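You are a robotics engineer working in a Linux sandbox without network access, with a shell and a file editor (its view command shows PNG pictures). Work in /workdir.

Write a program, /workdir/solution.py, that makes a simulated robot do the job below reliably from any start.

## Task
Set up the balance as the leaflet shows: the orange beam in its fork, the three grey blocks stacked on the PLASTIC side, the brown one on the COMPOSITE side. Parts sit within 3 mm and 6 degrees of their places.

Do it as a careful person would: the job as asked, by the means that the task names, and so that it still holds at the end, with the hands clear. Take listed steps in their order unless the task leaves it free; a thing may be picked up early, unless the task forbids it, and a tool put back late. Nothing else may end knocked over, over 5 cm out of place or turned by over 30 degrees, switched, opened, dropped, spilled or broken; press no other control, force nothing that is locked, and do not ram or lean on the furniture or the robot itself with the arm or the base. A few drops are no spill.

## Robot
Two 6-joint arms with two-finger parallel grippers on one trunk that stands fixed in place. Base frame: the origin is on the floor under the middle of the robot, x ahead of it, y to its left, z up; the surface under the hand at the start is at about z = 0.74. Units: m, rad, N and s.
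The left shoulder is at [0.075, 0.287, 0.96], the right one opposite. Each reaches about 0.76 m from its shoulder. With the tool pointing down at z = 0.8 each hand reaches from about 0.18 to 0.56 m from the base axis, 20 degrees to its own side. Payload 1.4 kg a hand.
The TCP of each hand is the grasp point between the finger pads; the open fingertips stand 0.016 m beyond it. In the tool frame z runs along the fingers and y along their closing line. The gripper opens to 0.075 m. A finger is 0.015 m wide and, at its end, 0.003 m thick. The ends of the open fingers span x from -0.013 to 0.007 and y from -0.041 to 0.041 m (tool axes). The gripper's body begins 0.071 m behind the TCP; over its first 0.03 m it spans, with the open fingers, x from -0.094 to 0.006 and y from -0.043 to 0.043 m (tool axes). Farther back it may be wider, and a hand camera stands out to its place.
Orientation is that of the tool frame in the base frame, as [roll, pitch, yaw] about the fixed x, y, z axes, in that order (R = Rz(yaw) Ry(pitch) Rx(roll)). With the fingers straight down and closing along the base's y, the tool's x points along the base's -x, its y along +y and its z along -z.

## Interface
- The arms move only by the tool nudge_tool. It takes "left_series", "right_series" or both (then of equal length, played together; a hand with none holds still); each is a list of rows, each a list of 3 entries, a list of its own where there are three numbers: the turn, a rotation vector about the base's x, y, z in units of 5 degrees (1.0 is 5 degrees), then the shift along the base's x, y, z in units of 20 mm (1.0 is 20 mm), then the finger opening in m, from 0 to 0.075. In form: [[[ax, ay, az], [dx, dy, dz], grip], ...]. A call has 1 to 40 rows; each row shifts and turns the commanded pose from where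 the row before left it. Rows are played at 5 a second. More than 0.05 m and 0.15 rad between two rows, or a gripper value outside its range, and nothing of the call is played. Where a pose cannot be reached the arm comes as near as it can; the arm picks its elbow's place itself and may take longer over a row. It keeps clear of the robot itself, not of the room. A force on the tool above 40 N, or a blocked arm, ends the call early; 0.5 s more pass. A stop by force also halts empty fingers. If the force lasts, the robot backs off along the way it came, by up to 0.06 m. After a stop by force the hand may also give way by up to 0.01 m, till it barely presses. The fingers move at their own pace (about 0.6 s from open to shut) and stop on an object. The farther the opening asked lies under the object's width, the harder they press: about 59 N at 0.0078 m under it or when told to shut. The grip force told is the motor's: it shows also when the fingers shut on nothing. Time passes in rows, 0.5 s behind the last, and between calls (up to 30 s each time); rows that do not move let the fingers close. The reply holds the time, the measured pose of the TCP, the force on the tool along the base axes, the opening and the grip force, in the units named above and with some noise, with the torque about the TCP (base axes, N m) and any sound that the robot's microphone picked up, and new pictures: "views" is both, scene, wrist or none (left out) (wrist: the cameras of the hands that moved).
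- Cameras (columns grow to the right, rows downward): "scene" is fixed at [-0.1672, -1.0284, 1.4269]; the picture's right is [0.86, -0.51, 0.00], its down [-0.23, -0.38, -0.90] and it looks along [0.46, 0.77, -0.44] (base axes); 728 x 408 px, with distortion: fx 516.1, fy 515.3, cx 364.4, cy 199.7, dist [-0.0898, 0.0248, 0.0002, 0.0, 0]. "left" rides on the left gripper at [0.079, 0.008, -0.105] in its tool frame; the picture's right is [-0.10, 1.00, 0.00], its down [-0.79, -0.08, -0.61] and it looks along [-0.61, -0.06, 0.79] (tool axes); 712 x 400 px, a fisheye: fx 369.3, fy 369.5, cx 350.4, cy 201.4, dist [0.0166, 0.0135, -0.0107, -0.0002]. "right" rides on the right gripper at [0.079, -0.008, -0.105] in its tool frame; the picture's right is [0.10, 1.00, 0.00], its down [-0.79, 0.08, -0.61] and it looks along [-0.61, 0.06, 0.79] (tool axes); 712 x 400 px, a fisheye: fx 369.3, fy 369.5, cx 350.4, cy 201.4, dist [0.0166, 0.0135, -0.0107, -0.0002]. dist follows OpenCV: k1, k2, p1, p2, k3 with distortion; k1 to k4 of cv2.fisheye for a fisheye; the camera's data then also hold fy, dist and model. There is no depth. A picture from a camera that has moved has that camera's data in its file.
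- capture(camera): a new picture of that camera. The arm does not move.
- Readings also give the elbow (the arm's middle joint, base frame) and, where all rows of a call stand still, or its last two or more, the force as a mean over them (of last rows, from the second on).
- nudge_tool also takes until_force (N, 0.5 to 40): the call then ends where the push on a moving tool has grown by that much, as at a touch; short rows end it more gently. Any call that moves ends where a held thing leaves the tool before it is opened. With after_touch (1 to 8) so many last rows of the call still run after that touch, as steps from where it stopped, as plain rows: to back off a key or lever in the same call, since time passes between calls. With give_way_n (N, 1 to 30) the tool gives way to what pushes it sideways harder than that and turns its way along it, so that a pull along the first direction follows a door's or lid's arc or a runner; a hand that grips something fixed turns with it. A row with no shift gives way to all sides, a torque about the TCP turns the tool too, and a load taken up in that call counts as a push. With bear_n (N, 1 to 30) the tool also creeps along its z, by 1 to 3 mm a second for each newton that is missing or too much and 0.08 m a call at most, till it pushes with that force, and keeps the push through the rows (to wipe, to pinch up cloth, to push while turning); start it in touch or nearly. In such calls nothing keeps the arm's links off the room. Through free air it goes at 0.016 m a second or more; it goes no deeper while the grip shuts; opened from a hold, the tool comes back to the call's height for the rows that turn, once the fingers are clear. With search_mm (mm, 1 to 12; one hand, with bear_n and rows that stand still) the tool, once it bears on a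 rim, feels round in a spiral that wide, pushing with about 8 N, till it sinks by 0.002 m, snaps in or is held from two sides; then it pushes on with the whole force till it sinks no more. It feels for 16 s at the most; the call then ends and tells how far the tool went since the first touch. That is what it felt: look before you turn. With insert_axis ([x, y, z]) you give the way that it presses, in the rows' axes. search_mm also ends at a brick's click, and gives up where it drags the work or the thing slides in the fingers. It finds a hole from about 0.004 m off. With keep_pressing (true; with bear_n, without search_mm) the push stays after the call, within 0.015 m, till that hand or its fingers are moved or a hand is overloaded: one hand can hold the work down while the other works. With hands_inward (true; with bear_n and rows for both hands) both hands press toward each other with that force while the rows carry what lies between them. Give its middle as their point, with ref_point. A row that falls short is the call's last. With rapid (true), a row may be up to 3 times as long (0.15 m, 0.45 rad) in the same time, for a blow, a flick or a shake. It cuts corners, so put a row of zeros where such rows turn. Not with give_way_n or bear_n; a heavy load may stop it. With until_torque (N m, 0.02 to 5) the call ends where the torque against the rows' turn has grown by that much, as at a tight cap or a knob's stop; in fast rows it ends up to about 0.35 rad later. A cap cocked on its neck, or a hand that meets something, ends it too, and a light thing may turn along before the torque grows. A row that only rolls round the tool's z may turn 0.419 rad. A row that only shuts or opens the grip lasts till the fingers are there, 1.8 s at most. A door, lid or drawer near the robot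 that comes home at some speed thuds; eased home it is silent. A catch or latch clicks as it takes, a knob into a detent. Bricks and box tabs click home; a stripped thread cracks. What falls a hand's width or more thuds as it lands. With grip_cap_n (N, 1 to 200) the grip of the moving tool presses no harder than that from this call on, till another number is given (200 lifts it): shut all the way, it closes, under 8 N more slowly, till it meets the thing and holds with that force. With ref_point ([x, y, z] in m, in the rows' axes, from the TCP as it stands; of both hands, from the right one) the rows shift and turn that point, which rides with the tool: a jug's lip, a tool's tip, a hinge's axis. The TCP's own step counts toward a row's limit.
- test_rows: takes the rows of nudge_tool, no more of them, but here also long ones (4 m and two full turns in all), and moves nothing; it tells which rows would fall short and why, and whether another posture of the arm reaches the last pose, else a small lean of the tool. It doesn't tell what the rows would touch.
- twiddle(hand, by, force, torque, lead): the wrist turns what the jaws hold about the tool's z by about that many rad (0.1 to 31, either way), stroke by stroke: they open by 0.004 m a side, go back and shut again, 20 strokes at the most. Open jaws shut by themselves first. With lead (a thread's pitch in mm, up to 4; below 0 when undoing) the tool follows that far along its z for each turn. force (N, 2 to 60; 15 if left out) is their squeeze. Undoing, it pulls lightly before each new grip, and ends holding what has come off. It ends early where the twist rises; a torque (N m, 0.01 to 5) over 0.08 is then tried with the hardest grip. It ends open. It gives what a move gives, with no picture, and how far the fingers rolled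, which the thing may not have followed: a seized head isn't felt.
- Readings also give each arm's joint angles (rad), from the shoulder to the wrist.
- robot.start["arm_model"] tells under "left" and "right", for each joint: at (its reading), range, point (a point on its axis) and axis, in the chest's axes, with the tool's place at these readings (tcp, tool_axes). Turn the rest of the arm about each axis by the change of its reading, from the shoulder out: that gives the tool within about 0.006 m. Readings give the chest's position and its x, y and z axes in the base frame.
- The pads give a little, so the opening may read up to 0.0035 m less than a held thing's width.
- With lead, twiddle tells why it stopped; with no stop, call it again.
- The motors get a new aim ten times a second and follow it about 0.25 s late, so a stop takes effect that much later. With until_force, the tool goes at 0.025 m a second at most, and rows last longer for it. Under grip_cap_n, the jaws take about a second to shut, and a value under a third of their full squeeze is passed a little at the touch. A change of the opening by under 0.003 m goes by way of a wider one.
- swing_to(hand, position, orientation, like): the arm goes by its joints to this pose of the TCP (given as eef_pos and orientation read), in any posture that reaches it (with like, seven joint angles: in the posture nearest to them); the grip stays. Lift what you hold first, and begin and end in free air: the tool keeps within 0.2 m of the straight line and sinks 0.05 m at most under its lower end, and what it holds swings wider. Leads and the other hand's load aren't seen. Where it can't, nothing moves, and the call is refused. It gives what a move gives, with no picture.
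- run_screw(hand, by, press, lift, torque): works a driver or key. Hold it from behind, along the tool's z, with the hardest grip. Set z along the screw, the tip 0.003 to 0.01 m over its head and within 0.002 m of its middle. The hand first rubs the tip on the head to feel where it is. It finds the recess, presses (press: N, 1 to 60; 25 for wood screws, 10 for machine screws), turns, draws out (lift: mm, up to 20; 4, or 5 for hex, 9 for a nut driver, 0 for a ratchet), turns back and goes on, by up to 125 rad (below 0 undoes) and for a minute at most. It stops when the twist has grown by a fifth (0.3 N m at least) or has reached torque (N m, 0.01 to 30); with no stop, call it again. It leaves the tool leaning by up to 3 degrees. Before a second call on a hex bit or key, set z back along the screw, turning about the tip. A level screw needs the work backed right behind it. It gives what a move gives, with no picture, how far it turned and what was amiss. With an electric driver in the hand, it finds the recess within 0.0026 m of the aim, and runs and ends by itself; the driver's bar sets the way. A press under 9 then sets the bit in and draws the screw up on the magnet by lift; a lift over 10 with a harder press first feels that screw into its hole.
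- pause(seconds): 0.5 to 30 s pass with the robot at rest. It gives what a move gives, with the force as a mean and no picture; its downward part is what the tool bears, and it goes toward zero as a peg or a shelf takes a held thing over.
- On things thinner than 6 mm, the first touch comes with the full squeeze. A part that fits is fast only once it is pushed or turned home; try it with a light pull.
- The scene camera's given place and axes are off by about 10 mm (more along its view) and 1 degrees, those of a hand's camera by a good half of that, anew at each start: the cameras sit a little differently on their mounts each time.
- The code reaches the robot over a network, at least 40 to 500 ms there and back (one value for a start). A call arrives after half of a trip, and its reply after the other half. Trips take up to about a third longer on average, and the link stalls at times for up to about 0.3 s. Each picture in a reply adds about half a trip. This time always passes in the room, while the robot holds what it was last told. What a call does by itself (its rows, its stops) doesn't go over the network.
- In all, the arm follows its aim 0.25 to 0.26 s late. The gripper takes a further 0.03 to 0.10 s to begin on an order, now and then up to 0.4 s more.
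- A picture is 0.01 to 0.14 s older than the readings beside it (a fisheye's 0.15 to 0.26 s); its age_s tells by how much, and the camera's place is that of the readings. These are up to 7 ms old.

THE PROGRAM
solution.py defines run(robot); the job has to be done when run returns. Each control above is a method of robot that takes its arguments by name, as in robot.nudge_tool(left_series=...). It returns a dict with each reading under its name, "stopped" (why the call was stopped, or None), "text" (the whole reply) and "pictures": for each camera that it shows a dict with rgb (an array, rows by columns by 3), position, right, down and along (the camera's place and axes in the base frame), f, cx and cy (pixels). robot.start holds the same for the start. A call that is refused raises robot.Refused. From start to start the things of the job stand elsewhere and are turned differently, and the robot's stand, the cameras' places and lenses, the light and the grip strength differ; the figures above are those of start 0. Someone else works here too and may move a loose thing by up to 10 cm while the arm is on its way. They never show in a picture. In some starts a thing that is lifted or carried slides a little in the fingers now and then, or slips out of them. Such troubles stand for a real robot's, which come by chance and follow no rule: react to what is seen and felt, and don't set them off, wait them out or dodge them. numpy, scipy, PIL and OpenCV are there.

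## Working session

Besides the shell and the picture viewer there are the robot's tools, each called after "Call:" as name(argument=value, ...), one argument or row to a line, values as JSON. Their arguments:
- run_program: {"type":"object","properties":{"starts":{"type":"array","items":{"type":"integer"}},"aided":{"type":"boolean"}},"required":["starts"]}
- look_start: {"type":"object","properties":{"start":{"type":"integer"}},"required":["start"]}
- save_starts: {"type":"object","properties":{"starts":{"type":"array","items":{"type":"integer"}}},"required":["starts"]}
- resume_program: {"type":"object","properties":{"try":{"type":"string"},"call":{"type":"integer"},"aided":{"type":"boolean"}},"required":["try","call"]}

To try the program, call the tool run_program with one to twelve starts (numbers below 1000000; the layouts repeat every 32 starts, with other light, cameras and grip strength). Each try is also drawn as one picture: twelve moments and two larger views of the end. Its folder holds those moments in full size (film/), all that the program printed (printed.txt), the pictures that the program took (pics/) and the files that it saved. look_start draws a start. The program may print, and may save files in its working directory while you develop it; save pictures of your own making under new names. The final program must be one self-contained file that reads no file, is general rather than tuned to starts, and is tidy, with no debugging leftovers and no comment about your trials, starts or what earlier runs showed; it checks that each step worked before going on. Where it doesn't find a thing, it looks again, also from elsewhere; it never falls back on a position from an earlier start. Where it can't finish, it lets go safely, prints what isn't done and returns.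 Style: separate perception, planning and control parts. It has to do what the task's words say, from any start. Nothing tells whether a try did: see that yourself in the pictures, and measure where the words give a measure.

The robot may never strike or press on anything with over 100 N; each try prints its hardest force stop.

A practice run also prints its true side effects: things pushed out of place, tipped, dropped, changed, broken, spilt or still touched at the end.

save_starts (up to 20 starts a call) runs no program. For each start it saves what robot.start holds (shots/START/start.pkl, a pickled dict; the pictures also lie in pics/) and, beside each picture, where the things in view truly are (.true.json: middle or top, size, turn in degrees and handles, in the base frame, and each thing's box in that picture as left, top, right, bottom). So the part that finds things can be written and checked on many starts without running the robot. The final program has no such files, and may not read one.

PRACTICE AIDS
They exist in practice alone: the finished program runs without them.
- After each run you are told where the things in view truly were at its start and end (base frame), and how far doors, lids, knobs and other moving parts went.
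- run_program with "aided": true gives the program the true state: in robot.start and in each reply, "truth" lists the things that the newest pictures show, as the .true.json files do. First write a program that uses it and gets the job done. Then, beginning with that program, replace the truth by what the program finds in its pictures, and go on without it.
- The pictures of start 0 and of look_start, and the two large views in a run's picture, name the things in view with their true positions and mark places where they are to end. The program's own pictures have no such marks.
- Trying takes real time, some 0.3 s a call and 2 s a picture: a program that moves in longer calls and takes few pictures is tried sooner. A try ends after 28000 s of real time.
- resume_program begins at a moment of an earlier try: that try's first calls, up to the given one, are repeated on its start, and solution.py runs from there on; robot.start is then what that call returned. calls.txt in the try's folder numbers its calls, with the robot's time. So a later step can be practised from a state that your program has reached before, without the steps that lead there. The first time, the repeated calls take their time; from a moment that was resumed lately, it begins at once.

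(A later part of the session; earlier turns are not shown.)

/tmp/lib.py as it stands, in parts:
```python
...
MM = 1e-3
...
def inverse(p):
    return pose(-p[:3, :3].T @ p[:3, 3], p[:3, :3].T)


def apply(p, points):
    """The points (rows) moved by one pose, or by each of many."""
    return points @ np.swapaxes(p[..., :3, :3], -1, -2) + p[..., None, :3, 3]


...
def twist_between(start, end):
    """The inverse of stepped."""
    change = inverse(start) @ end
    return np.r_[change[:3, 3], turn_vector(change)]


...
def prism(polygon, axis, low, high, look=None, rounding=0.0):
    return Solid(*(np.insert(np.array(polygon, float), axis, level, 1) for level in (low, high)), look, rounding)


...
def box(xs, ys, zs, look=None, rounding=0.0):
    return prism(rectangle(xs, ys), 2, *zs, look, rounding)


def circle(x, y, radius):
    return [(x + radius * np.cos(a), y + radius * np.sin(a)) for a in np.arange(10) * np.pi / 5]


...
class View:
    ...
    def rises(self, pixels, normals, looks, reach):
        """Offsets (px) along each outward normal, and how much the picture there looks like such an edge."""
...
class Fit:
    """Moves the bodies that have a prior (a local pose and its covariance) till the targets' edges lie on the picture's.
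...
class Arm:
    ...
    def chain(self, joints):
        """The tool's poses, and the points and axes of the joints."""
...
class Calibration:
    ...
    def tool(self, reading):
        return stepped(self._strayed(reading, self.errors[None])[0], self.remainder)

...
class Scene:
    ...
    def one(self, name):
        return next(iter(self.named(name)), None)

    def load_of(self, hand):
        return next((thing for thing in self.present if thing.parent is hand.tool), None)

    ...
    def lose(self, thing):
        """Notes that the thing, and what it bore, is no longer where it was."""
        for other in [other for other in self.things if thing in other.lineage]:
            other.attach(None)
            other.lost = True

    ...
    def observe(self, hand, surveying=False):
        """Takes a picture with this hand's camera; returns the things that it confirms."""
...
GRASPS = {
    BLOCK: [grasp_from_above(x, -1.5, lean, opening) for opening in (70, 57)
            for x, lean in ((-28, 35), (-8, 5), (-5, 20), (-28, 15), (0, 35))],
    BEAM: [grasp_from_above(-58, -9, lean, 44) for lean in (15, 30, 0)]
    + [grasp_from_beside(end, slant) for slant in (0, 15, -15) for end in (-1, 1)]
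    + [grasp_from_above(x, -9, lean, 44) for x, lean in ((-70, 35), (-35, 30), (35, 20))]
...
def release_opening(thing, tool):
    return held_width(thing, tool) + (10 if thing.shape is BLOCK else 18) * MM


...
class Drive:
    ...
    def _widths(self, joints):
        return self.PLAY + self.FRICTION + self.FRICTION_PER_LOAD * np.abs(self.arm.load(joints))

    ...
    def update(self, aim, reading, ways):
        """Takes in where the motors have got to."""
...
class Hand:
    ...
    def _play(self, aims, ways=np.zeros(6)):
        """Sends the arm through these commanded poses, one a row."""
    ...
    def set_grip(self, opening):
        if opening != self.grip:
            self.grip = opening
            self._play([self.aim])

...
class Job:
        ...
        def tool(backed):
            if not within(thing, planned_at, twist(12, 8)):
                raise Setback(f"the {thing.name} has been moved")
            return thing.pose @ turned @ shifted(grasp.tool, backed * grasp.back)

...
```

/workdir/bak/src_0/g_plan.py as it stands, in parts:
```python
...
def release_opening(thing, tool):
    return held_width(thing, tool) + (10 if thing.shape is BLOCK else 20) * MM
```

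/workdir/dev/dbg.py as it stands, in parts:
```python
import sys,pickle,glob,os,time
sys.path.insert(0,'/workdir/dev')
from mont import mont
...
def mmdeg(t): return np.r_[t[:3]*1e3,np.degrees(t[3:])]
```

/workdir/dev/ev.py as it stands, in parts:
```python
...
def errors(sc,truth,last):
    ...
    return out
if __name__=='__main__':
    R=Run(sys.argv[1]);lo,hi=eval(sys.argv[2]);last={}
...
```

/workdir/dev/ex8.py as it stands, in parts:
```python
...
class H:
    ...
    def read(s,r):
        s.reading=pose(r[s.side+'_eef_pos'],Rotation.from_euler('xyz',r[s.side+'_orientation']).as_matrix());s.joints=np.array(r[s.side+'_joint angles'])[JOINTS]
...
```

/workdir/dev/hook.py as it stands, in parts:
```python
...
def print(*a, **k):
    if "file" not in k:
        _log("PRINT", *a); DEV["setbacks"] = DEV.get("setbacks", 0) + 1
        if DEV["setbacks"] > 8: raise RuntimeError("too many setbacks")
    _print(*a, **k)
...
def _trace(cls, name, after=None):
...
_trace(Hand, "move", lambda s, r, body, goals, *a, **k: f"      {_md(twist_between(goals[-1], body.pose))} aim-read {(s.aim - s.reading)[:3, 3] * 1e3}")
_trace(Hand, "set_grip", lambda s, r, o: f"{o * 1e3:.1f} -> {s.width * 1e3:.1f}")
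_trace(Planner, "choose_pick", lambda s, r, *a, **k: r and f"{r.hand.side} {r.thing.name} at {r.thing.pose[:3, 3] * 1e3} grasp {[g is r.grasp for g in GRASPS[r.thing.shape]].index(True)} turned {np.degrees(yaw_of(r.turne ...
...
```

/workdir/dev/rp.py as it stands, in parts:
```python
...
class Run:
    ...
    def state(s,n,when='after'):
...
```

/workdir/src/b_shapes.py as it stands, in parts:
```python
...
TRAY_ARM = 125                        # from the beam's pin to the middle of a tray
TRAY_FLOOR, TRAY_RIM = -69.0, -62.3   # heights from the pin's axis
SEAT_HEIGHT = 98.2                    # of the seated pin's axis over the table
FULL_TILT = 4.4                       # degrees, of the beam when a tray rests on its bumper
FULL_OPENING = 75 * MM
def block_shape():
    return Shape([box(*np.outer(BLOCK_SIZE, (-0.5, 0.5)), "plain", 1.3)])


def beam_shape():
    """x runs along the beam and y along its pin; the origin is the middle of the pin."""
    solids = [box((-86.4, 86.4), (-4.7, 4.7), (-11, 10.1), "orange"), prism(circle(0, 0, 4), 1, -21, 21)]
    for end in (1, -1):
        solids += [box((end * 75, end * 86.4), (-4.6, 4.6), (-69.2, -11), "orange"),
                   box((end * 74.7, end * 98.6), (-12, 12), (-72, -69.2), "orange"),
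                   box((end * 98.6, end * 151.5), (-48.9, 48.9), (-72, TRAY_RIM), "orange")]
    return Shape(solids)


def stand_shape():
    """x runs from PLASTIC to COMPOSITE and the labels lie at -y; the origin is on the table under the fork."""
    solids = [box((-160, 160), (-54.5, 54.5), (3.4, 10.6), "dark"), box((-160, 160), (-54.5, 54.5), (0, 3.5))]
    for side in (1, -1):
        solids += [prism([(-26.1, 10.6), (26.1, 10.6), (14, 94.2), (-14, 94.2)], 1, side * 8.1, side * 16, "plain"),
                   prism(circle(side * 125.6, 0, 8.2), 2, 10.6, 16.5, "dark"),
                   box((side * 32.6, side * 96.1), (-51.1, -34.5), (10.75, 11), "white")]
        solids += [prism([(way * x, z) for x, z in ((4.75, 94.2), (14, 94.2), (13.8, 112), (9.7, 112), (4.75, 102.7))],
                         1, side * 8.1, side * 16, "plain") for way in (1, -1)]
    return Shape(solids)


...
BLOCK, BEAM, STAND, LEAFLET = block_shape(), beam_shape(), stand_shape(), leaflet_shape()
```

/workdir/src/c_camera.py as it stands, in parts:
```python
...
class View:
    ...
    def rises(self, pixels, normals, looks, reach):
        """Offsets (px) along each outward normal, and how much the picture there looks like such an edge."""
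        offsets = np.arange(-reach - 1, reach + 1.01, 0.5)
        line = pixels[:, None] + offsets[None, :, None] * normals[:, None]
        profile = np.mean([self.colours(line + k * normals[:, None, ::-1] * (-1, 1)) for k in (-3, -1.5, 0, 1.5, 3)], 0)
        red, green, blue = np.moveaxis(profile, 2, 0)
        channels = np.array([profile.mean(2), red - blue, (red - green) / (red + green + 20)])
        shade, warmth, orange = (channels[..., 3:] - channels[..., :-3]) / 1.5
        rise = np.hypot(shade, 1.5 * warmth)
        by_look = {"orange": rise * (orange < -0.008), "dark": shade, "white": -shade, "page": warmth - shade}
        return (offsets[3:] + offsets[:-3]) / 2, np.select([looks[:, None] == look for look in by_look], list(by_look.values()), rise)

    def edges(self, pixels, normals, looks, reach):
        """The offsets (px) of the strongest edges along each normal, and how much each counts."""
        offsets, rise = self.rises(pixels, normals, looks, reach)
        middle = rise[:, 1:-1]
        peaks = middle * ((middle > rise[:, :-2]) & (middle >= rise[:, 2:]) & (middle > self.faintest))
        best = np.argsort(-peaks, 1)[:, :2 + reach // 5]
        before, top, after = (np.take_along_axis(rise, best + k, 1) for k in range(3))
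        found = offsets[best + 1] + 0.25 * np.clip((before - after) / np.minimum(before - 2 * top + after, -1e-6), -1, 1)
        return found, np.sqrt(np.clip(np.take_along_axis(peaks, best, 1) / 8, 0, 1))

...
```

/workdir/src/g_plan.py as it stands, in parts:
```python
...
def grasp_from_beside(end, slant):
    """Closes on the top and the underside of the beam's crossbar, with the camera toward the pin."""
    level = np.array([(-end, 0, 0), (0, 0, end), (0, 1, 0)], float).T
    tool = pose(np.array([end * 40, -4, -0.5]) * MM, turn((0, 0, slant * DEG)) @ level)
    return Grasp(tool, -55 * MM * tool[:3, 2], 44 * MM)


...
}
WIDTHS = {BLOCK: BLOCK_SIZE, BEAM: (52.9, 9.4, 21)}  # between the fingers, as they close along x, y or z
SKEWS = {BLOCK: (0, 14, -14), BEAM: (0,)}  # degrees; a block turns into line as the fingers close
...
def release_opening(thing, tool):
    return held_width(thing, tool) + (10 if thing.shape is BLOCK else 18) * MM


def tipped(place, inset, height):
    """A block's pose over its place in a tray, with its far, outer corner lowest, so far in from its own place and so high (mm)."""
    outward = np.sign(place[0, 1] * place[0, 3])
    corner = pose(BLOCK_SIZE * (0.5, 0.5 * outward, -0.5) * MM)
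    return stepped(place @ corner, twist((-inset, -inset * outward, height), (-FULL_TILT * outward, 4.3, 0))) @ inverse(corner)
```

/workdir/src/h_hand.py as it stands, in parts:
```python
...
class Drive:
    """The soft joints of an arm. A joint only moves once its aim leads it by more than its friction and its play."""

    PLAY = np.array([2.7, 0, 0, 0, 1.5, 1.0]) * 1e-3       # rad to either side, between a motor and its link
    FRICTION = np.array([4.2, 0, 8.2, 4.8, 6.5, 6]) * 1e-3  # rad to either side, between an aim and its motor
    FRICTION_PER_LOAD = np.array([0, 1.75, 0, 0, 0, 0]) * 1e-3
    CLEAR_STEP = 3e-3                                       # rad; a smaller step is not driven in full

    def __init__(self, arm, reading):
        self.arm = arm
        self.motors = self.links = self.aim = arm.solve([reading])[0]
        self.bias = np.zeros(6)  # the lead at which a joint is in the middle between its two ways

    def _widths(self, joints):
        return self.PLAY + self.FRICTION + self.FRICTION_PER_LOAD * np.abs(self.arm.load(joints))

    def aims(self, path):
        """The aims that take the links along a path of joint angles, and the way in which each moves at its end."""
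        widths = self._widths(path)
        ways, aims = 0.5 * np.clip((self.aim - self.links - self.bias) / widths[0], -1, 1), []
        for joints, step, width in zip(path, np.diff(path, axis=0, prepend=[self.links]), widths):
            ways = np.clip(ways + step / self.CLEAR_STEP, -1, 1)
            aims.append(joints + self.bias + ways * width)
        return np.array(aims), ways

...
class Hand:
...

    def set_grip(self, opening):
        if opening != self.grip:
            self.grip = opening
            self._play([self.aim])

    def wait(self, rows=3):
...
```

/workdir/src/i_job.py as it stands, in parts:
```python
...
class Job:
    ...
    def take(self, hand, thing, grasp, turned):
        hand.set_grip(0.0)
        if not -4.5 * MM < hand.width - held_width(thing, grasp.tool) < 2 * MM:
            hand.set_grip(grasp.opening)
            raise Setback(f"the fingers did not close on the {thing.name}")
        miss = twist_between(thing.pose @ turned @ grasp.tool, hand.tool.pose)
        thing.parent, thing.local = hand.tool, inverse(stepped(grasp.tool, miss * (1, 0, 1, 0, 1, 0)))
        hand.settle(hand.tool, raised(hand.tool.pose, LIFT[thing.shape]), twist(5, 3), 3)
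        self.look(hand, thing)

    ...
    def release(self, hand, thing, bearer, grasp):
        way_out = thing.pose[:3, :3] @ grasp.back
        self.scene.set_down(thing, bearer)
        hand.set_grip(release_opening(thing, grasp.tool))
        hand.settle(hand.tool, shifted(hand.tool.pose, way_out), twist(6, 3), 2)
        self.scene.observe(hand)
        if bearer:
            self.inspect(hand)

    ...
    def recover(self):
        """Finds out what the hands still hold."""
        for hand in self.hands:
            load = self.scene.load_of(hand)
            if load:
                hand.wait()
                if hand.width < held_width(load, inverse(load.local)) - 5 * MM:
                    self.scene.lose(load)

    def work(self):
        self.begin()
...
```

View /tmp/a.png

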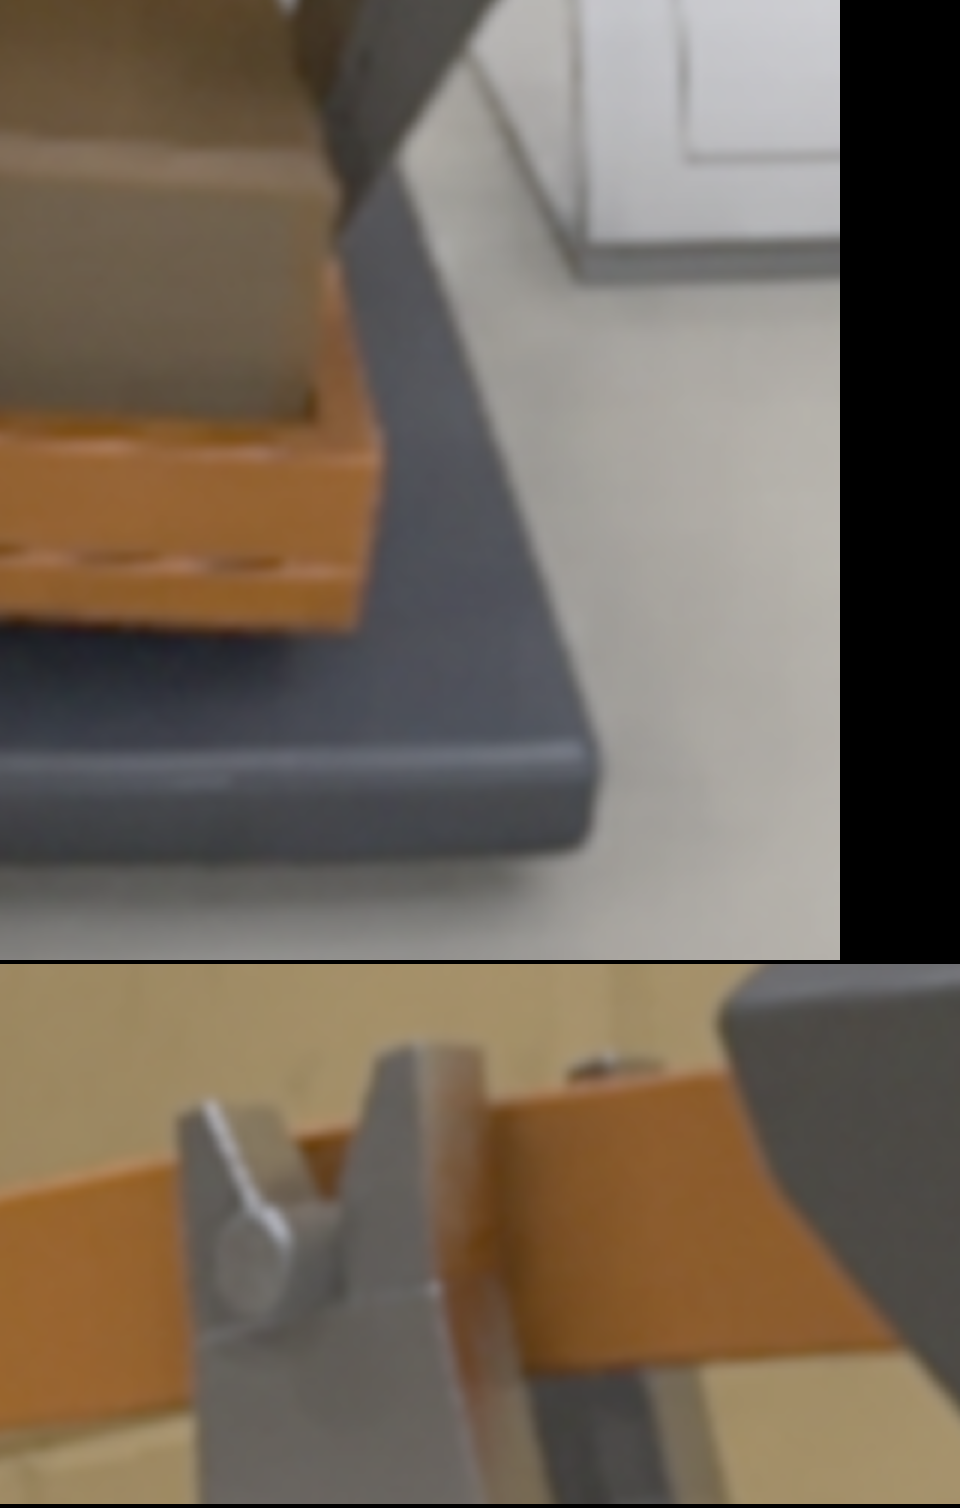

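```bash
cd /workdir && cat > dev/ed.py <<'E'
def sub(f,a,b,n=1):
    import glob
    f=glob.glob(f'/workdir/src/{f}_*.py')[0] if len(f)==1 else f
    s=open(f).read(); assert s.count(a)>=1,(f,a); open(f,'w').write(s.replace(a,b,n))
E
python - <<'E'
import sys;sys.path.insert(0,'/workdir/dev')
from ed import sub
sub('b',"TRAY_FLOOR, TRAY_RIM = -69.0, -62.3   #","TRAY_FLOOR, TRAY_RIM = -68, -61       #")
sub('b',"SEAT_HEIGHT = 98.2                    #","SEAT_HEIGHT = 98                      #")
sub('b',"FULL_TILT = 4.4                       #","FULL_TILT = 4                         #")
sub('b','"plain", 1.3)','"plain", 2)')
sub('b','box((-86.4, 86.4), (-4.7, 4.7), (-11, 10.1), "orange")','box((-86.5, 86.5), (-5, 5), (-11, 11), "orange", 1.2)')
sub('b','box((end * 75, end * 86.4), (-4.6, 4.6), (-69.2, -11), "orange")','box((end * 74.5, end * 86.5), (-5, 5), (TRAY_FLOOR, -11), "orange", 1.2)')
sub('b','box((end * 74.7, end * 98.6), (-12, 12), (-72, -69.2), "orange")','box((end * 74.5, end * 98.5), (-12, 12), (-72, TRAY_FLOOR), "orange", 0.7)')
sub('b','box((end * 98.6, end * 151.5), (-48.9, 48.9), (-72, TRAY_RIM), "orange")','box((end * 98.5, end * 151.5), (-49, 49), (-72, TRAY_RIM), "orange", 0.8)')
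sub('b','box((-160, 160), (-54.5, 54.5), (3.4, 10.6), "dark"), box((-160, 160), (-54.5, 54.5), (0, 3.5))','box((-160, 160), (-55, 55), (3.4, 11), "dark", 2.1), box((-160, 160), (-55, 55), (0, 3.5))')
sub('b','prism([(-26.1, 10.6), (26.1, 10.6), (14, 94.2), (-14, 94.2)], 1, side * 8.1, side * 16, "plain")','prism([(-26, 11), (26, 11), (14, 94), (-14, 94)], 1, side * 8, side * 16, "plain", 0.45)')
sub('b','prism(circle(side * 125.6, 0, 8.2), 2, 10.6, 16.5, "dark")','prism(circle(side * TRAY_ARM, 0, 8.1), 2, 11, 16.3, "dark")')
sub('b','box((side * 32.6, side * 96.1), (-51.1, -34.5), (10.75, 11), "white")','box((side * 33, side * 95), (-51, -35), (11.15, 11.35), "white")')
sub('b','''((4.75, 94.2), (14, 94.2), (13.8, 112), (9.7, 112), (4.75, 102.7))],
                         1, side * 8.1, side * 16, "plain")''','''((4.4, 94), (14, 94), (14, 112), (9.2, 112), (4.4, 101.5))],
                         1, side * 8, side * 16, "plain", 0.45)''')
sub('g',"BEAM: (52.9, 9.4, 21)}","BEAM: (53, 10, 22)}")
sub('g',"np.array([end * 40, -4, -0.5])","np.array([end * 40, -4, 0])")
sub('g',"-55 * MM * tool[:3, 2], 44 * MM)","-55 * MM * tool[:3, 2], 50 * MM)")
sub('g',"(10 if thing.shape is BLOCK else 18) * MM","(10 if thing.shape is BLOCK else 20) * MM")
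sub('g',"(-FULL_TILT * outward, 4.3, 0)","(-FULL_TILT * outward, 4.5, 0)")
# photometric shift
sub('c','''        """Offsets (px) along each outward normal, and how much the picture there looks like such an edge."""''','''        """Offsets (px) along each outward normal, how much the picture there looks like such an edge, and its contrast."""''')
sub('c','''        return (offsets[3:] + offsets[:-3]) / 2, np.select([looks[:, None] == look for look in by_look], list(by_look.values()), rise)
''','''        rise = np.select([looks[:, None] == look for look in by_look], list(by_look.values()), rise)
        return (offsets[3:] + offsets[:-3]) / 2, rise, shade / (channels[0, :, 3:] + channels[0, :, :-3] + 1)
''')
sub('c','''        offsets, rise = self.rises(pixels, normals, looks, reach)''','''        offsets, rise, contrast = self.rises(pixels, normals, looks, reach)''')
sub('c','''        return found, np.sqrt(''','''        found += np.take_along_axis(contrast, best + 1, 1)  # a blurred edge shows shifted toward its dark side
        return found, np.sqrt(''')
# load
sub('h','''    CLEAR_STEP = 3e-3 ''','''    GIVE = np.array([0, 18, 18, 160, 160, 160]) * 1e-3      # rad for each N m of what the hand carries
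    CLEAR_STEP = 3e-3 ''')
sub('h','''        self.bias = np.zeros(6)  # the lead at which a joint is in the middle between its two ways
''','''        self.bias = np.zeros(6)  # the lead at which a joint is in the middle between its two ways
        self.weight, self.centre = 0.0, np.zeros(3)  # of what is carried, in N and in the tool's frame

    def sag(self, joints):
        tools, points, axes = self.arm.chain(joints)
        return self.GIVE * (np.cross(apply(tools, self.centre[None]) - points, (0, 0, -self.weight)) * axes).sum(2)

    def _leads(self, joints):
        return self.bias - self.sag(joints)
''')
sub('h','''        widths = self._widths(path)
        ways, aims = 0.5 * np.clip((self.aim - self.links - self.bias) / widths[0], -1, 1), []
        for joints, step, width in zip(path, np.diff(path, axis=0, prepend=[self.links]), widths):
            ways = np.clip(ways + step / self.CLEAR_STEP, -1, 1)
            aims.append(joints + self.bias + ways * width)
''','''        leads, widths = self._leads(path), self._widths(path)
        ways, aims = 0.5 * np.clip((self.aim - self.links - leads[0]) / widths[0], -1, 1), []
        for joints, step, width in zip(path + leads, np.diff(path, axis=0, prepend=[self.links]), widths):
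            ways = np.clip(ways + step / self.CLEAR_STEP, -1, 1)
            aims.append(joints + ways * width)
''')
sub('h',"self.aim - self.links - self.bias\n","self.aim - self.links - self._leads(self.links[None])[0]\n")
sub('h','''    def set_grip(self, opening):
        if opening != self.grip:
            self.grip = opening
            self._play([self.aim])
''','''    def shut(self):
        self.grip = 0.0
        self._play([self.aim])

    def bear(self, thing):
        """Allows for the thing's weight from the next move on."""
        self.drive.weight, self.drive.centre = WEIGHTS[thing.name], apply(thing.local, CENTRES[thing.shape])[0]

    def let_go(self, opening):
        """Opens the fingers, and at once takes back what the arm was lifting, so that it does not spring up."""
        joints = self.drive.aim + self.drive.sag(self.drive.links[None])
        self.grip, self.drive.weight = opening, 0.0
        self._play(self.arm.chain(joints)[0][[0, 0]])
''')
sub('i','''        hand.set_grip(0.0)
''','''        hand.shut()
''')
sub('i',"            hand.set_grip(grasp.opening)\n","            hand.let_go(grasp.opening)\n")
sub('i',"        hand.set_grip(release_opening(thing, grasp.tool))\n","        hand.let_go(release_opening(thing, grasp.tool))\n")
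sub('i','''(1, 0, 1, 0, 1, 0)))
''','''(1, 0, 1, 0, 1, 0)))
        hand.bear(thing)
''')
sub('i','''                    self.scene.lose(load)
''','''                    self.scene.lose(load)
                    hand.drive.weight = 0.0
''')
open('/workdir/src/b_shapes.py','a').write('''WEIGHTS = {"beam": 1.2, "brown": 0.6, "grey": 0.2}  # N
CENTRES = {BEAM: np.array([[0, 0, -45 * MM]]), BLOCK: np.zeros((1, 3))}  # of mass
''')
sub('/workdir/dev/hook.py','''_trace(Hand, "set_grip", lambda s, r, o: f"{o * 1e3:.1f} -> {s.width * 1e3:.1f}")''','''for _n in ("shut", "let_go"): _trace(Hand, _n, lambda s, r, *a: f"{s.width * 1e3:.1f}")''')
E
cat > dev/r3.py <<'E'
"""sequential replay with the current perception; errors against the truth in the stand's frame"""
from ev import *
M={};_f=Fit.__init__
def g(s,*a,**k): _f(s,*a,**k);M.update({b:(s.match[b],s.seen[b]) for b in s.match})
Fit.__init__=g
def replay(name,lo,hi):
    R=Run(name);last={};mine={};cals={};out=[];prev=None;extra={}
    for o in R.obs:
        if o['n']>hi: break
        for t in o['truth'] or []:
            if 'stand' in t['name']: last['stand']=t
        if o['n']<lo: continue
        sc,h=R.state(o['n'],'before')
        for i,t in enumerate(sc.things):
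            if prev and i<len(prev['things']) and len(prev['things'])==len(sc.things) and np.allclose(prev['things'][i][1],t.local) and i in mine: t.local=mine[i];t.__dict__.update(extra[i])
        if h.side in cals: h.calibration=cals[h.side];h.tool.local=h.calibration.tool(h.reading)
        p=h.tool.local;M.clear();seen=sc.observe(h);cals[h.side]=h.calibration;prev=o['after']
        mine={i:t.local for i,t in enumerate(sc.things)};extra={i:{k:v for k,v in t.__dict__.items() if k not in('shape','local','parent','name','lost')} for i,t in enumerate(sc.things)}
        E=errors(sc,o['truth'],last) if sc.one('stand') in seen else {};be=sc.one('beam')
        txt=f"{o['n']} {o['side'][0]} {mmdeg(twist_between(p,h.tool.local))[:3]} "+' '.join(f"{t.name[:2]}{'H' if t.parent is h.tool else ''}{'' if t in seen else '?'}{'LOST' if t.lost else ''}:{M[t][0]:.2f}{E[t] if t in E and t.parent else ''}" for t in sc.things if t in M and (t.parent or t.name=='stand' or t not in seen))
        L=sc.load_of(h)
        if L: txt+=f" in{mmdeg(twist_between(min(GRASPS[L.shape][:5 if L.shape is BLOCK else 99],key=lambda g:np.abs(g.tool-inverse(L.local)).sum()).tool,inverse(L.local)))}"
        out.append((txt,[(t.name,'H' if t.parent is h.tool else t.parent.name if t.parent else 'T',e) for t,e in E.items() if t in seen]))
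    return out
def _r(a): return replay(*a)
if __name__=='__main__':
    import multiprocessing as mp
    A=eval(sys.argv[1])
    with mp.Pool(2) as pool: O=pool.map(_r,A,1)
    S={}
    for a,out in zip(A,O):
        if len(sys.argv)>2: print(a[0]);print('\n'.join(t for t,_ in out))
        for _,es in out:
            for nm,par,e in es: S.setdefault((nm,par),[]).append(e)
    np.set_printoptions(formatter={'float':lambda x:f'{x:5.2f}'})
    for k,e in S.items(): e=np.array(e);print(k,len(e),'median',np.median(e,0),'sd',e.std(0),'p95',np.percentile(np.abs(e),95,0))
E
export OMP_NUM_THREADS=1; time python dev/r3.py "[('016_start0',18,112),('016_start24',100,230)]" v
```

```text
016_start0
21 l [-0.7 -3.3 -1.8] st:0.98
23 l [-0.1  0.0 -0.1] st:0.98
25 l [ 0.2 -0.2  0.1] st:0.99
29 l [ 1.2 -0.2  1.0] st:0.99 beH:1.00[-0.1 -1.5  0.4] in[-1.2 -0.0 -0.0  0.2  0.1 -0.1]
32 l [-1.2  2.6 -0.0] st:0.93 beH:1.00[ 0.0  0.3 -0.8] in[85.1 -0.1 -32.3 -0.1  0.6 -0.1]
34 l [ 0.4  0.2 -1.0] st:1.00 beH:1.00[ 0.3  0.3 -0.4] in[85.1 -0.0 -32.4 -0.1  0.6 -0.1]
36 l [ 0.0 -0.4  0.6] st:0.94 beH:0.99[-0.1 -0.5 -0.6] in[85.2 -0.0 -32.3 -0.1  0.5 -0.1]
38 l [ 0.1  0.1  0.1] st:0.94 beH:1.00[-0.4 -0.5 -0.3] in[85.2 -0.0 -32.4 -0.1  0.5 -0.1]
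42 l [ 0.5  0.1 -0.0] st:1.00 beH:1.00[ 0.0  0.0 -0.3] in[85.3 -0.1 -32.4 -0.1  0.5 -0.1]
44 l [-0.2 -0.0 -0.1] st:0.97 beH:1.00[ 0.1  0.4  0.1] in[85.3 -0.1 -32.3 -0.1  0.4 -0.1]
47 l [-0.0  0.2 -0.5] st:0.94 beH:0.99[-0.3  0.1 -0.5] in[85.3 -0.0 -32.2 -0.1  0.4 -0.1]
50 l [-1.2 -0.1  0.5] st:0.92 be:0.99[-0.3  0.1  0.1]
52 l [-1.0  1.0  0.4] st:0.93 be:0.98[-0.9  0.1  0.2]
56 r [-0.2  1.7  1.6] 
58 r [ 0.8 -1.2  0.5] 
60 r [ 0.4 -0.0 -0.1] 
63 r [-0.0  0.0  0.0] brH:0.93 in[-0.6 -0.3  2.3 -0.2 -0.9 -1.7]
65 r [-0.2  0.9  1.1] be:1.00 brH:1.00 in[-2.2 -0.3 -7.5 -0.2  1.1 -0.3]
67 r [ 0.3 -0.3 -0.3] brH:1.00 in[-2.2 -0.3 -7.6 -0.2  1.1 -0.2]
69 r [-0.1 -0.0 -0.4] brH:1.00 in[-2.2 -0.3 -7.6 -0.2  1.2 -0.3]
72 r [-0.1  0.0  0.3] 
75 r [ 3.0  1.6  1.7] be:1.00
77 r [-1.2 -0.0 -1.1] be:1.00
79 r [-0.0 -0.5 -0.2] 
81 r [-0.1  0.1 -0.4] 
85 r [ 0.8 -0.0  1.1] brH:0.99 in[ 0.5 -0.3  1.0 -0.5  0.5  0.1]
87 r [-0.4  0.3 -0.4] st:0.97 be:1.00[-0.3 -0.2  0.3] brH:0.96[-0.6 -0.5 -0.1] in[ 0.5 -0.4  1.2 -0.7  0.5  0.2]
89 r [-0.5 -0.2 -0.0] st:0.97 be:1.00[-0.5  0.0  0.2] brH:0.91[-0.1 -0.1  0.4] in[ 0.7 -0.3  1.0 -0.2  0.3  0.1]
92 r [ 1.3  0.3  0.8] st:0.99 be:0.99[-0.5  0.0  0.2] brH:0.94[ 0.2  0.4  0.0] in[ 1.1 -0.5  0.9 -0.9  0.3  0.4]
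96 r [-0.6  0.4 -0.6] st:0.98 be:1.00[ 0.3  0.1  0.2] brH:0.95[ 0.0  0.5  0.5] in[ 1.3 -0.5  0.9 -0.9  0.3  0.3]
98 r [-0.4 -0.6 -0.1] st:0.97 be:0.98[ 0.4 -0.6 -0.6] brH:0.96[-0.2 -0.2 -0.4] in[ 1.0 -0.5  0.9 -1.0  0.4  0.5]
100 r [-0.2 -0.1  0.0] st:0.97 be:1.00[ 0.4 -0.6 -0.6] brH:0.91[-0.3 -0.3 -0.3] in[ 1.0 -0.4  0.9 -0.8  0.4  0.4]
102 r [-0.0 -0.3  0.0] st:0.97 be:1.00[ 0.2  0.0 -0.4] brH:0.93[ 0.3  0.1  0.5] in[ 0.7 -0.6  1.1 -1.2  0.3  0.7]
106 r [ 1.2  0.0  0.7] st:0.97 be:0.98[-0.3 -0.7  0.3] brH:0.87[-0.2 -0.8  0.4] in[ 0.3 -0.4  1.6 -0.9  0.5  0.0]
108 r [-0.8  0.7 -0.5] st:0.99 be:0.99[-0.5 -0.4  0.2] brH:0.94[-0.1 -0.0  0.1] in[ 0.7 -0.4  0.9 -0.5  0.5  0.3]
111 r [ 0.3  0.1  0.0] st:0.99 be:0.98[-0.5 -0.4  0.2] brH:0.92[ 0.3  0.4 -0.3] in[ 1.0 -0.5  0.9 -1.0  0.4  0.5]
016_start24
101 r [-1.0  1.0 -0.9] st:0.97 be:0.99[ 0.1 -0.5  0.2] brH:0.95[ 0.5  0.3 -0.2] in[ 2.3 -0.0 -0.1 -0.3  0.5 -0.8]
103 r [-0.2 -0.2 -0.0] st:0.98 be:0.99[ 0.1 -0.6  0.3] brH:0.98[-0.2 -0.2  0.1] in[ 2.6 -0.1 -0.5 -0.5  0.5 -0.5]
105 r [ 0.8 -0.4  0.7] st:0.98 be:0.99[ 0.1 -0.6  0.3] brH:0.96[-0.5 -0.0 -0.4] in[ 2.7 -0.1 -0.6 -0.4  0.5 -0.6]
109 r [-0.1  0.4 -0.0] st:0.99 be:1.00[ 0.1 -0.5  0.2] brH:0.95[ 0.3  0.7 -0.2] in[ 2.7 -0.0 -0.7 -0.1  0.3 -0.8]
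111 r [-0.8 -0.9 -0.6] st:0.97 be:0.99[ 0.1 -0.4 -1.0] brH:0.96[ 0.0  0.5 -0.0] in[ 2.5 -0.1 -0.6 -0.2  0.6 -0.7]
115 r [ 1.1  1.0  0.6] st:0.98 be:0.99[ 0.3 -0.8 -0.8] br:0.99[ 0.0 -0.0 -0.5]
117 r [ 0.9 -0.0 -0.9] st:0.93 be:1.00[ 0.1 -0.5 -0.9] br:0.95[-0.8  0.7 -1.0]
120 r [-0.7  0.3  0.9] st:0.96 be:0.99[ 0.2 -0.5 -0.9] br:0.90[ 0.0  0.1 -0.6]
122 r [-0.9 -1.0 -0.7] st:0.98 be:0.99[ 0.3 -0.7 -0.8] br:0.99[ 0.1 -0.2 -0.4]
124 r [-0.1  0.7  0.2] st:0.98 be:1.00[ 0.3 -0.5 -1.1] br:0.98[ 0.2 -0.3  0.0]
127 r [ 1.3 -0.9  1.2] st:0.98 be:1.00[-0.4  0.3  0.0] brH:0.97[-0.6  0.6 -0.2] in[-0.1 -0.2  0.4 -0.9 -0.7 -0.6]
129 r [-0.5  0.6 -0.8] st:0.97 be:0.99[-0.3  0.1  0.2] brH:0.93[-0.1 -0.7  0.6] in[-0.7 -0.2  0.6 -1.0 -0.4 -0.7]
131 r [-0.4  0.3 -0.2] st:0.99 be:0.99[-0.4  0.2  0.1] brH:0.96[-0.4  0.2  0.7] in[-0.4 -0.3  0.7 -1.2 -0.5 -0.6]
134 r [ 0.1 -0.2  0.4] st:0.98 be:1.00[-0.4  0.1  0.2] brH:0.95[ 0.1 -0.0  0.3] in[-0.1 -0.3  0.2 -1.3 -0.5 -0.4]
138 r [-0.0  0.2 -0.4] st:0.99 be:1.00[-0.3  0.2  0.1] brH:0.96[-0.6  0.6 -0.4] in[-0.1 -0.3  0.2 -1.0 -0.7 -0.6]
140 r [-0.5 -0.8 -0.3] st:0.97 be:1.00[-0.0  0.4 -1.0] brH:0.96[-0.4 -0.1 -0.1] in[-0.4 -0.2 -0.1 -0.5 -0.3 -0.8]
142 r [ 0.2 -0.3  0.1] st:0.97 be:1.00[-0.2 -0.2 -0.8] brH:0.97[ 0.1 -0.1 -0.1] in[-0.5 -0.1 -0.2 -0.4 -0.0 -0.9]
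144 r [ 0.1  0.1  0.3] st:0.98 be:1.00[-0.2 -0.4 -0.8] brH:0.98[-0.1  0.4 -0.0] in[-0.6  0.0 -0.3  0.1  0.1 -1.2]
148 r [ 1.6  0.7  1.2] st:0.97 be:1.00[ 0.1 -0.2  0.3] brH:0.96[ 0.3 -0.3 -0.2] in[-0.6 -0.1  0.3 -0.7 -0.3 -0.7]
150 r [-1.7 -0.1 -1.1] st:0.99 be:1.00[-0.1  0.1  0.2] brH:0.97[ 0.1 -0.7  0.6] in[-0.5 -0.2  0.7 -1.1 -0.6 -0.5]
152 r [ 0.1  0.3 -0.4] st:0.97 be:0.99[-0.1  0.1  0.2] brH:0.97[-0.1 -0.4  0.4] in[-0.5 -0.3  0.8 -1.4 -0.6 -0.3]
155 r [-0.1  0.1 -0.1] st:0.99 be:1.00[-0.1  0.1  0.2] brH:0.97[-0.3 -0.2 -0.4] in[-0.1 -0.4  0.4 -1.3 -0.6 -0.3]
158 r [ 0.1  0.1 -0.3] st:0.99 be:1.00[-0.6  0.2  0.1] brH:0.88[ 1.0 -0.2  2.1] in[-0.4  0.0  0.9 -1.9 -0.5 -1.1]
160 r [ 0.9 -1.0  1.0] st:0.96 be:1.00[ 0.2  0.4 -1.0] brH:0.99[-0.4  0.0  0.0] in[-0.6 -0.0 -0.0 -0.2 -2.5 -0.1]
162 r [-0.3 -0.4 -0.1] st:0.97 be:0.99[ 0.2 -0.5 -0.9] brH:0.99[-0.5 -0.0 -0.0] in[-0.6  0.0 -0.0 -0.0 -2.6 -0.2]
164 r [-0.7  0.0 -0.1] st:0.97 be:1.00[ 0.2 -0.4 -0.8] brH:0.96[-0.5 -0.8 -0.0] in[-0.6  0.0 -0.0 -0.1 -2.6 -0.2]
168 r [ 1.7  0.9  0.5] st:0.97 be:0.99[ 0.2 -0.1 -0.8] brH:0.93[-0.3 -0.6  0.1] in[-0.3 -0.1 -0.1 -0.1 -2.8  0.1]
170 r [-1.2  0.5 -0.9] st:0.99 be:1.00[ 0.1  0.1 -0.9] brH:0.95[-0.1  0.3  0.5] in[-0.0 -0.1 -0.1 -0.2 -2.9  0.0]
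173 r [ 1.0 -0.7  0.0] st:0.98 be:1.00[ 0.1  0.0 -0.8] brH:0.98[-0.5  0.0  0.8] in[ 0.0 -0.2  0.2 -0.6 -3.0  0.2]
177 r [-0.4  0.4  0.5] st:0.98 be:1.00[-0.2  0.1 -0.9] brH:0.95[-0.4  0.2  0.6] in[ 0.1 -0.1  0.1 -0.4 -3.3  0.2]
179 r [-1.0 -0.7 -0.5] st:0.97 be:0.99[-0.3  0.2 -1.0] brH:0.99[ 0.4 -0.1  0.3] in[-0.4 -0.0 -0.1 -0.1 -2.7 -0.1]
183 r [-0.2  1.0 -0.3] st:0.98 be:0.99[-0.2 -0.0 -0.8] br:0.97[ 0.2  0.4 -0.6]
185 r [ 1.5  2.0  0.3] st:0.94 be:1.00[-0.4  0.3 -1.0] br:0.98[ 0.3  2.7 -3.1]
189 l [ 2.0 -1.7  1.1] st:0.94 be:1.00[-0.1 -0.6 -0.3] br:0.87[ 0.5  3.0 -2.0]
191 l [ 0.2  0.1  1.0] st:0.97 be:0.99[-0.2 -0.3 -0.8] br:0.95[ 0.3  0.3 -0.4]
193 l [-1.0  0.5 -0.5] st:0.98 be:0.99[-0.3  0.2 -1.0] br:0.87[ 0.4  0.3 -0.6]
195 l [-0.2  0.3  0.3] st:0.98 be:0.98[-0.4  0.3 -1.0] br:0.85[ 0.3  0.0 -0.6]
198 l [ 0.7  0.1  0.8] st:0.93 grH:0.91[-1.4  0.8  0.3] be:0.95[-0.4  0.1 -1.1] br:0.95[ 0.6 -0.4 -0.5] in[ 0.1  0.1 -0.1  0.3  0.3  0.3]
200 l [-0.3 -2.1 -0.7] st:0.88 grH:1.00[-0.6 -0.6 -0.5] be:0.99[-0.4 -0.0 -0.7] br:0.99[ 0.4 -0.1 -0.0] in[-1.3  0.2  0.5  0.4  0.7  0.3]
202 l [-0.9 -0.2 -0.9] st:0.96 grH:0.99[-0.7 -0.2  0.1] be:1.00[-0.4 -0.1 -0.7] br:1.00[ 0.2  0.2 -0.2] in[-1.2  0.2  0.7  0.4  0.5  0.2]
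204 l [-0.1  0.7 -0.2] st:0.96 grH:1.00[-0.7 -0.2 -0.5] be:1.00[-0.5 -0.2 -0.7] br:1.00[ 0.1  0.1 -0.1] in[-1.1  0.2  0.7  0.4  0.4  0.3]
206 l [-0.1 -0.4  0.2] st:0.98 grH:0.98[-0.1  0.6  0.0] be:1.00[-0.5 -0.1 -0.7] br:1.00[ 0.0  0.2 -0.1] in[-0.9  0.2  0.5  0.4  0.4  0.3]
209 l [-0.0 -0.2  0.2] st:0.98 grH:0.97[-0.3  0.5 -0.3] be:0.99[-0.4 -0.0 -0.8] br:1.00[ 0.1  0.2 -0.2] in[-0.6  0.3  0.4  0.5  0.3  0.3]
211 l [ 0.4  0.6 -0.2] st:0.96 grH:0.99[-0.3  0.1 -0.2] be:1.00[-0.4  0.0 -0.9] br:1.00[-0.0  0.3 -0.1] in[-1.3  0.3  0.4  0.6  0.7  0.1]
213 l [-0.0 -0.2 -0.1] st:0.97 grH:0.98[ 0.0 -0.3 -0.2] be:0.99[-0.4 -0.1 -0.8] br:1.00[-0.1  0.4 -0.1] in[-2.3  0.2  0.6  0.5  1.1  0.2]
215 l [-0.0  0.1 -0.1] st:0.97 grH:0.99[-0.2 -0.6 -0.3] be:0.99[-0.4 -0.1 -0.8] br:1.00[-0.1  0.5 -0.1] in[-2.5  0.3  0.7  0.5  1.2  0.2]
219 l [ 0.5  0.2  0.6] st:0.95 grH:0.99[-0.2 -0.1  0.1] be:0.99[-0.4 -0.4 -0.7] br:1.00[-0.3 -0.4 -0.2] in[-1.4  0.2  0.8  0.4  0.5  0.1]
221 l [-0.5 -0.5 -0.5] st:0.95 grH:1.00[ 0.1 -0.2 -0.0] be:1.00[-0.4 -0.3 -0.7] br:1.00[-0.4 -0.2  0.1] in[-1.2  0.1  0.7  0.4  0.4  0.1]
223 l [-0.2  0.1  0.1] st:0.98 grH:0.98[-0.6 -0.4  0.1] be:1.00[-0.4 -0.3 -0.7] br:1.00[-0.5 -0.1 -0.0] in[-1.1  0.2  0.7  0.5  0.4  0.2]
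226 l [-0.1  0.0  0.0] st:0.98 grH:0.97[ 0.3  0.4  0.1] be:0.99[-0.4 -0.1 -0.8] br:1.00[-0.4  0.1 -0.0] in[-0.7  0.2  0.5  0.4  0.2  0.2]
228 l [ 0.3  0.1 -0.1] st:0.97 grH:0.99[-0.5 -0.5 -0.0] be:1.00[-0.4 -0.2 -0.9] br:1.00[-0.6 -0.3 -0.1] in[-1.3  0.2  0.5  0.5  0.6 -0.0]
230 l [-0.1  0.1 -0.1] st:0.98 grH:0.97[-0.2 -1.3 -0.3] be:0.98[-0.4 -0.1 -0.8] br:1.00[-1.6 -0.2 -0.1] in[-2.3  0.2  0.7  0.4  1.0  0.1]
('beam', 'T') 3 median [-0.60 -0.15  0.01] sd [ 0.09  0.20  0.01] p95 [ 0.76  0.26  0.02]
('beam', 'H') 8 median [-0.06  0.06 -0.32] sd [ 0.21  0.59  0.36] p95 [ 0.37  1.13  0.72]
('grey', 'T') 70 median [-0.44  0.33 -0.00] sd [ 0.54  0.51  0.02] p95 [ 1.07  0.81  0.04]
('beam', 'stand') 64 median [-0.30 -0.13 -0.71] sd [ 0.29  0.29  0.50] p95 [ 0.48  0.61  1.02]
('brown', 'H') 36 median [-0.13 -0.04  0.02] sd [ 0.36  0.41  0.48] p95 [ 0.59  0.74  0.69]
('brown', 'beam') 26 median [ 0.06  0.15 -0.19] sd [ 0.46  0.80  0.68] p95 [ 0.76  2.23  1.73]
('grey', 'H') 15 median [-0.27 -0.23 -0.03] sd [ 0.40  0.54  0.23] p95 [ 0.89  0.94  0.49]
real	0m26.857s
user	0m39.051s
sys	0m0.898s
```

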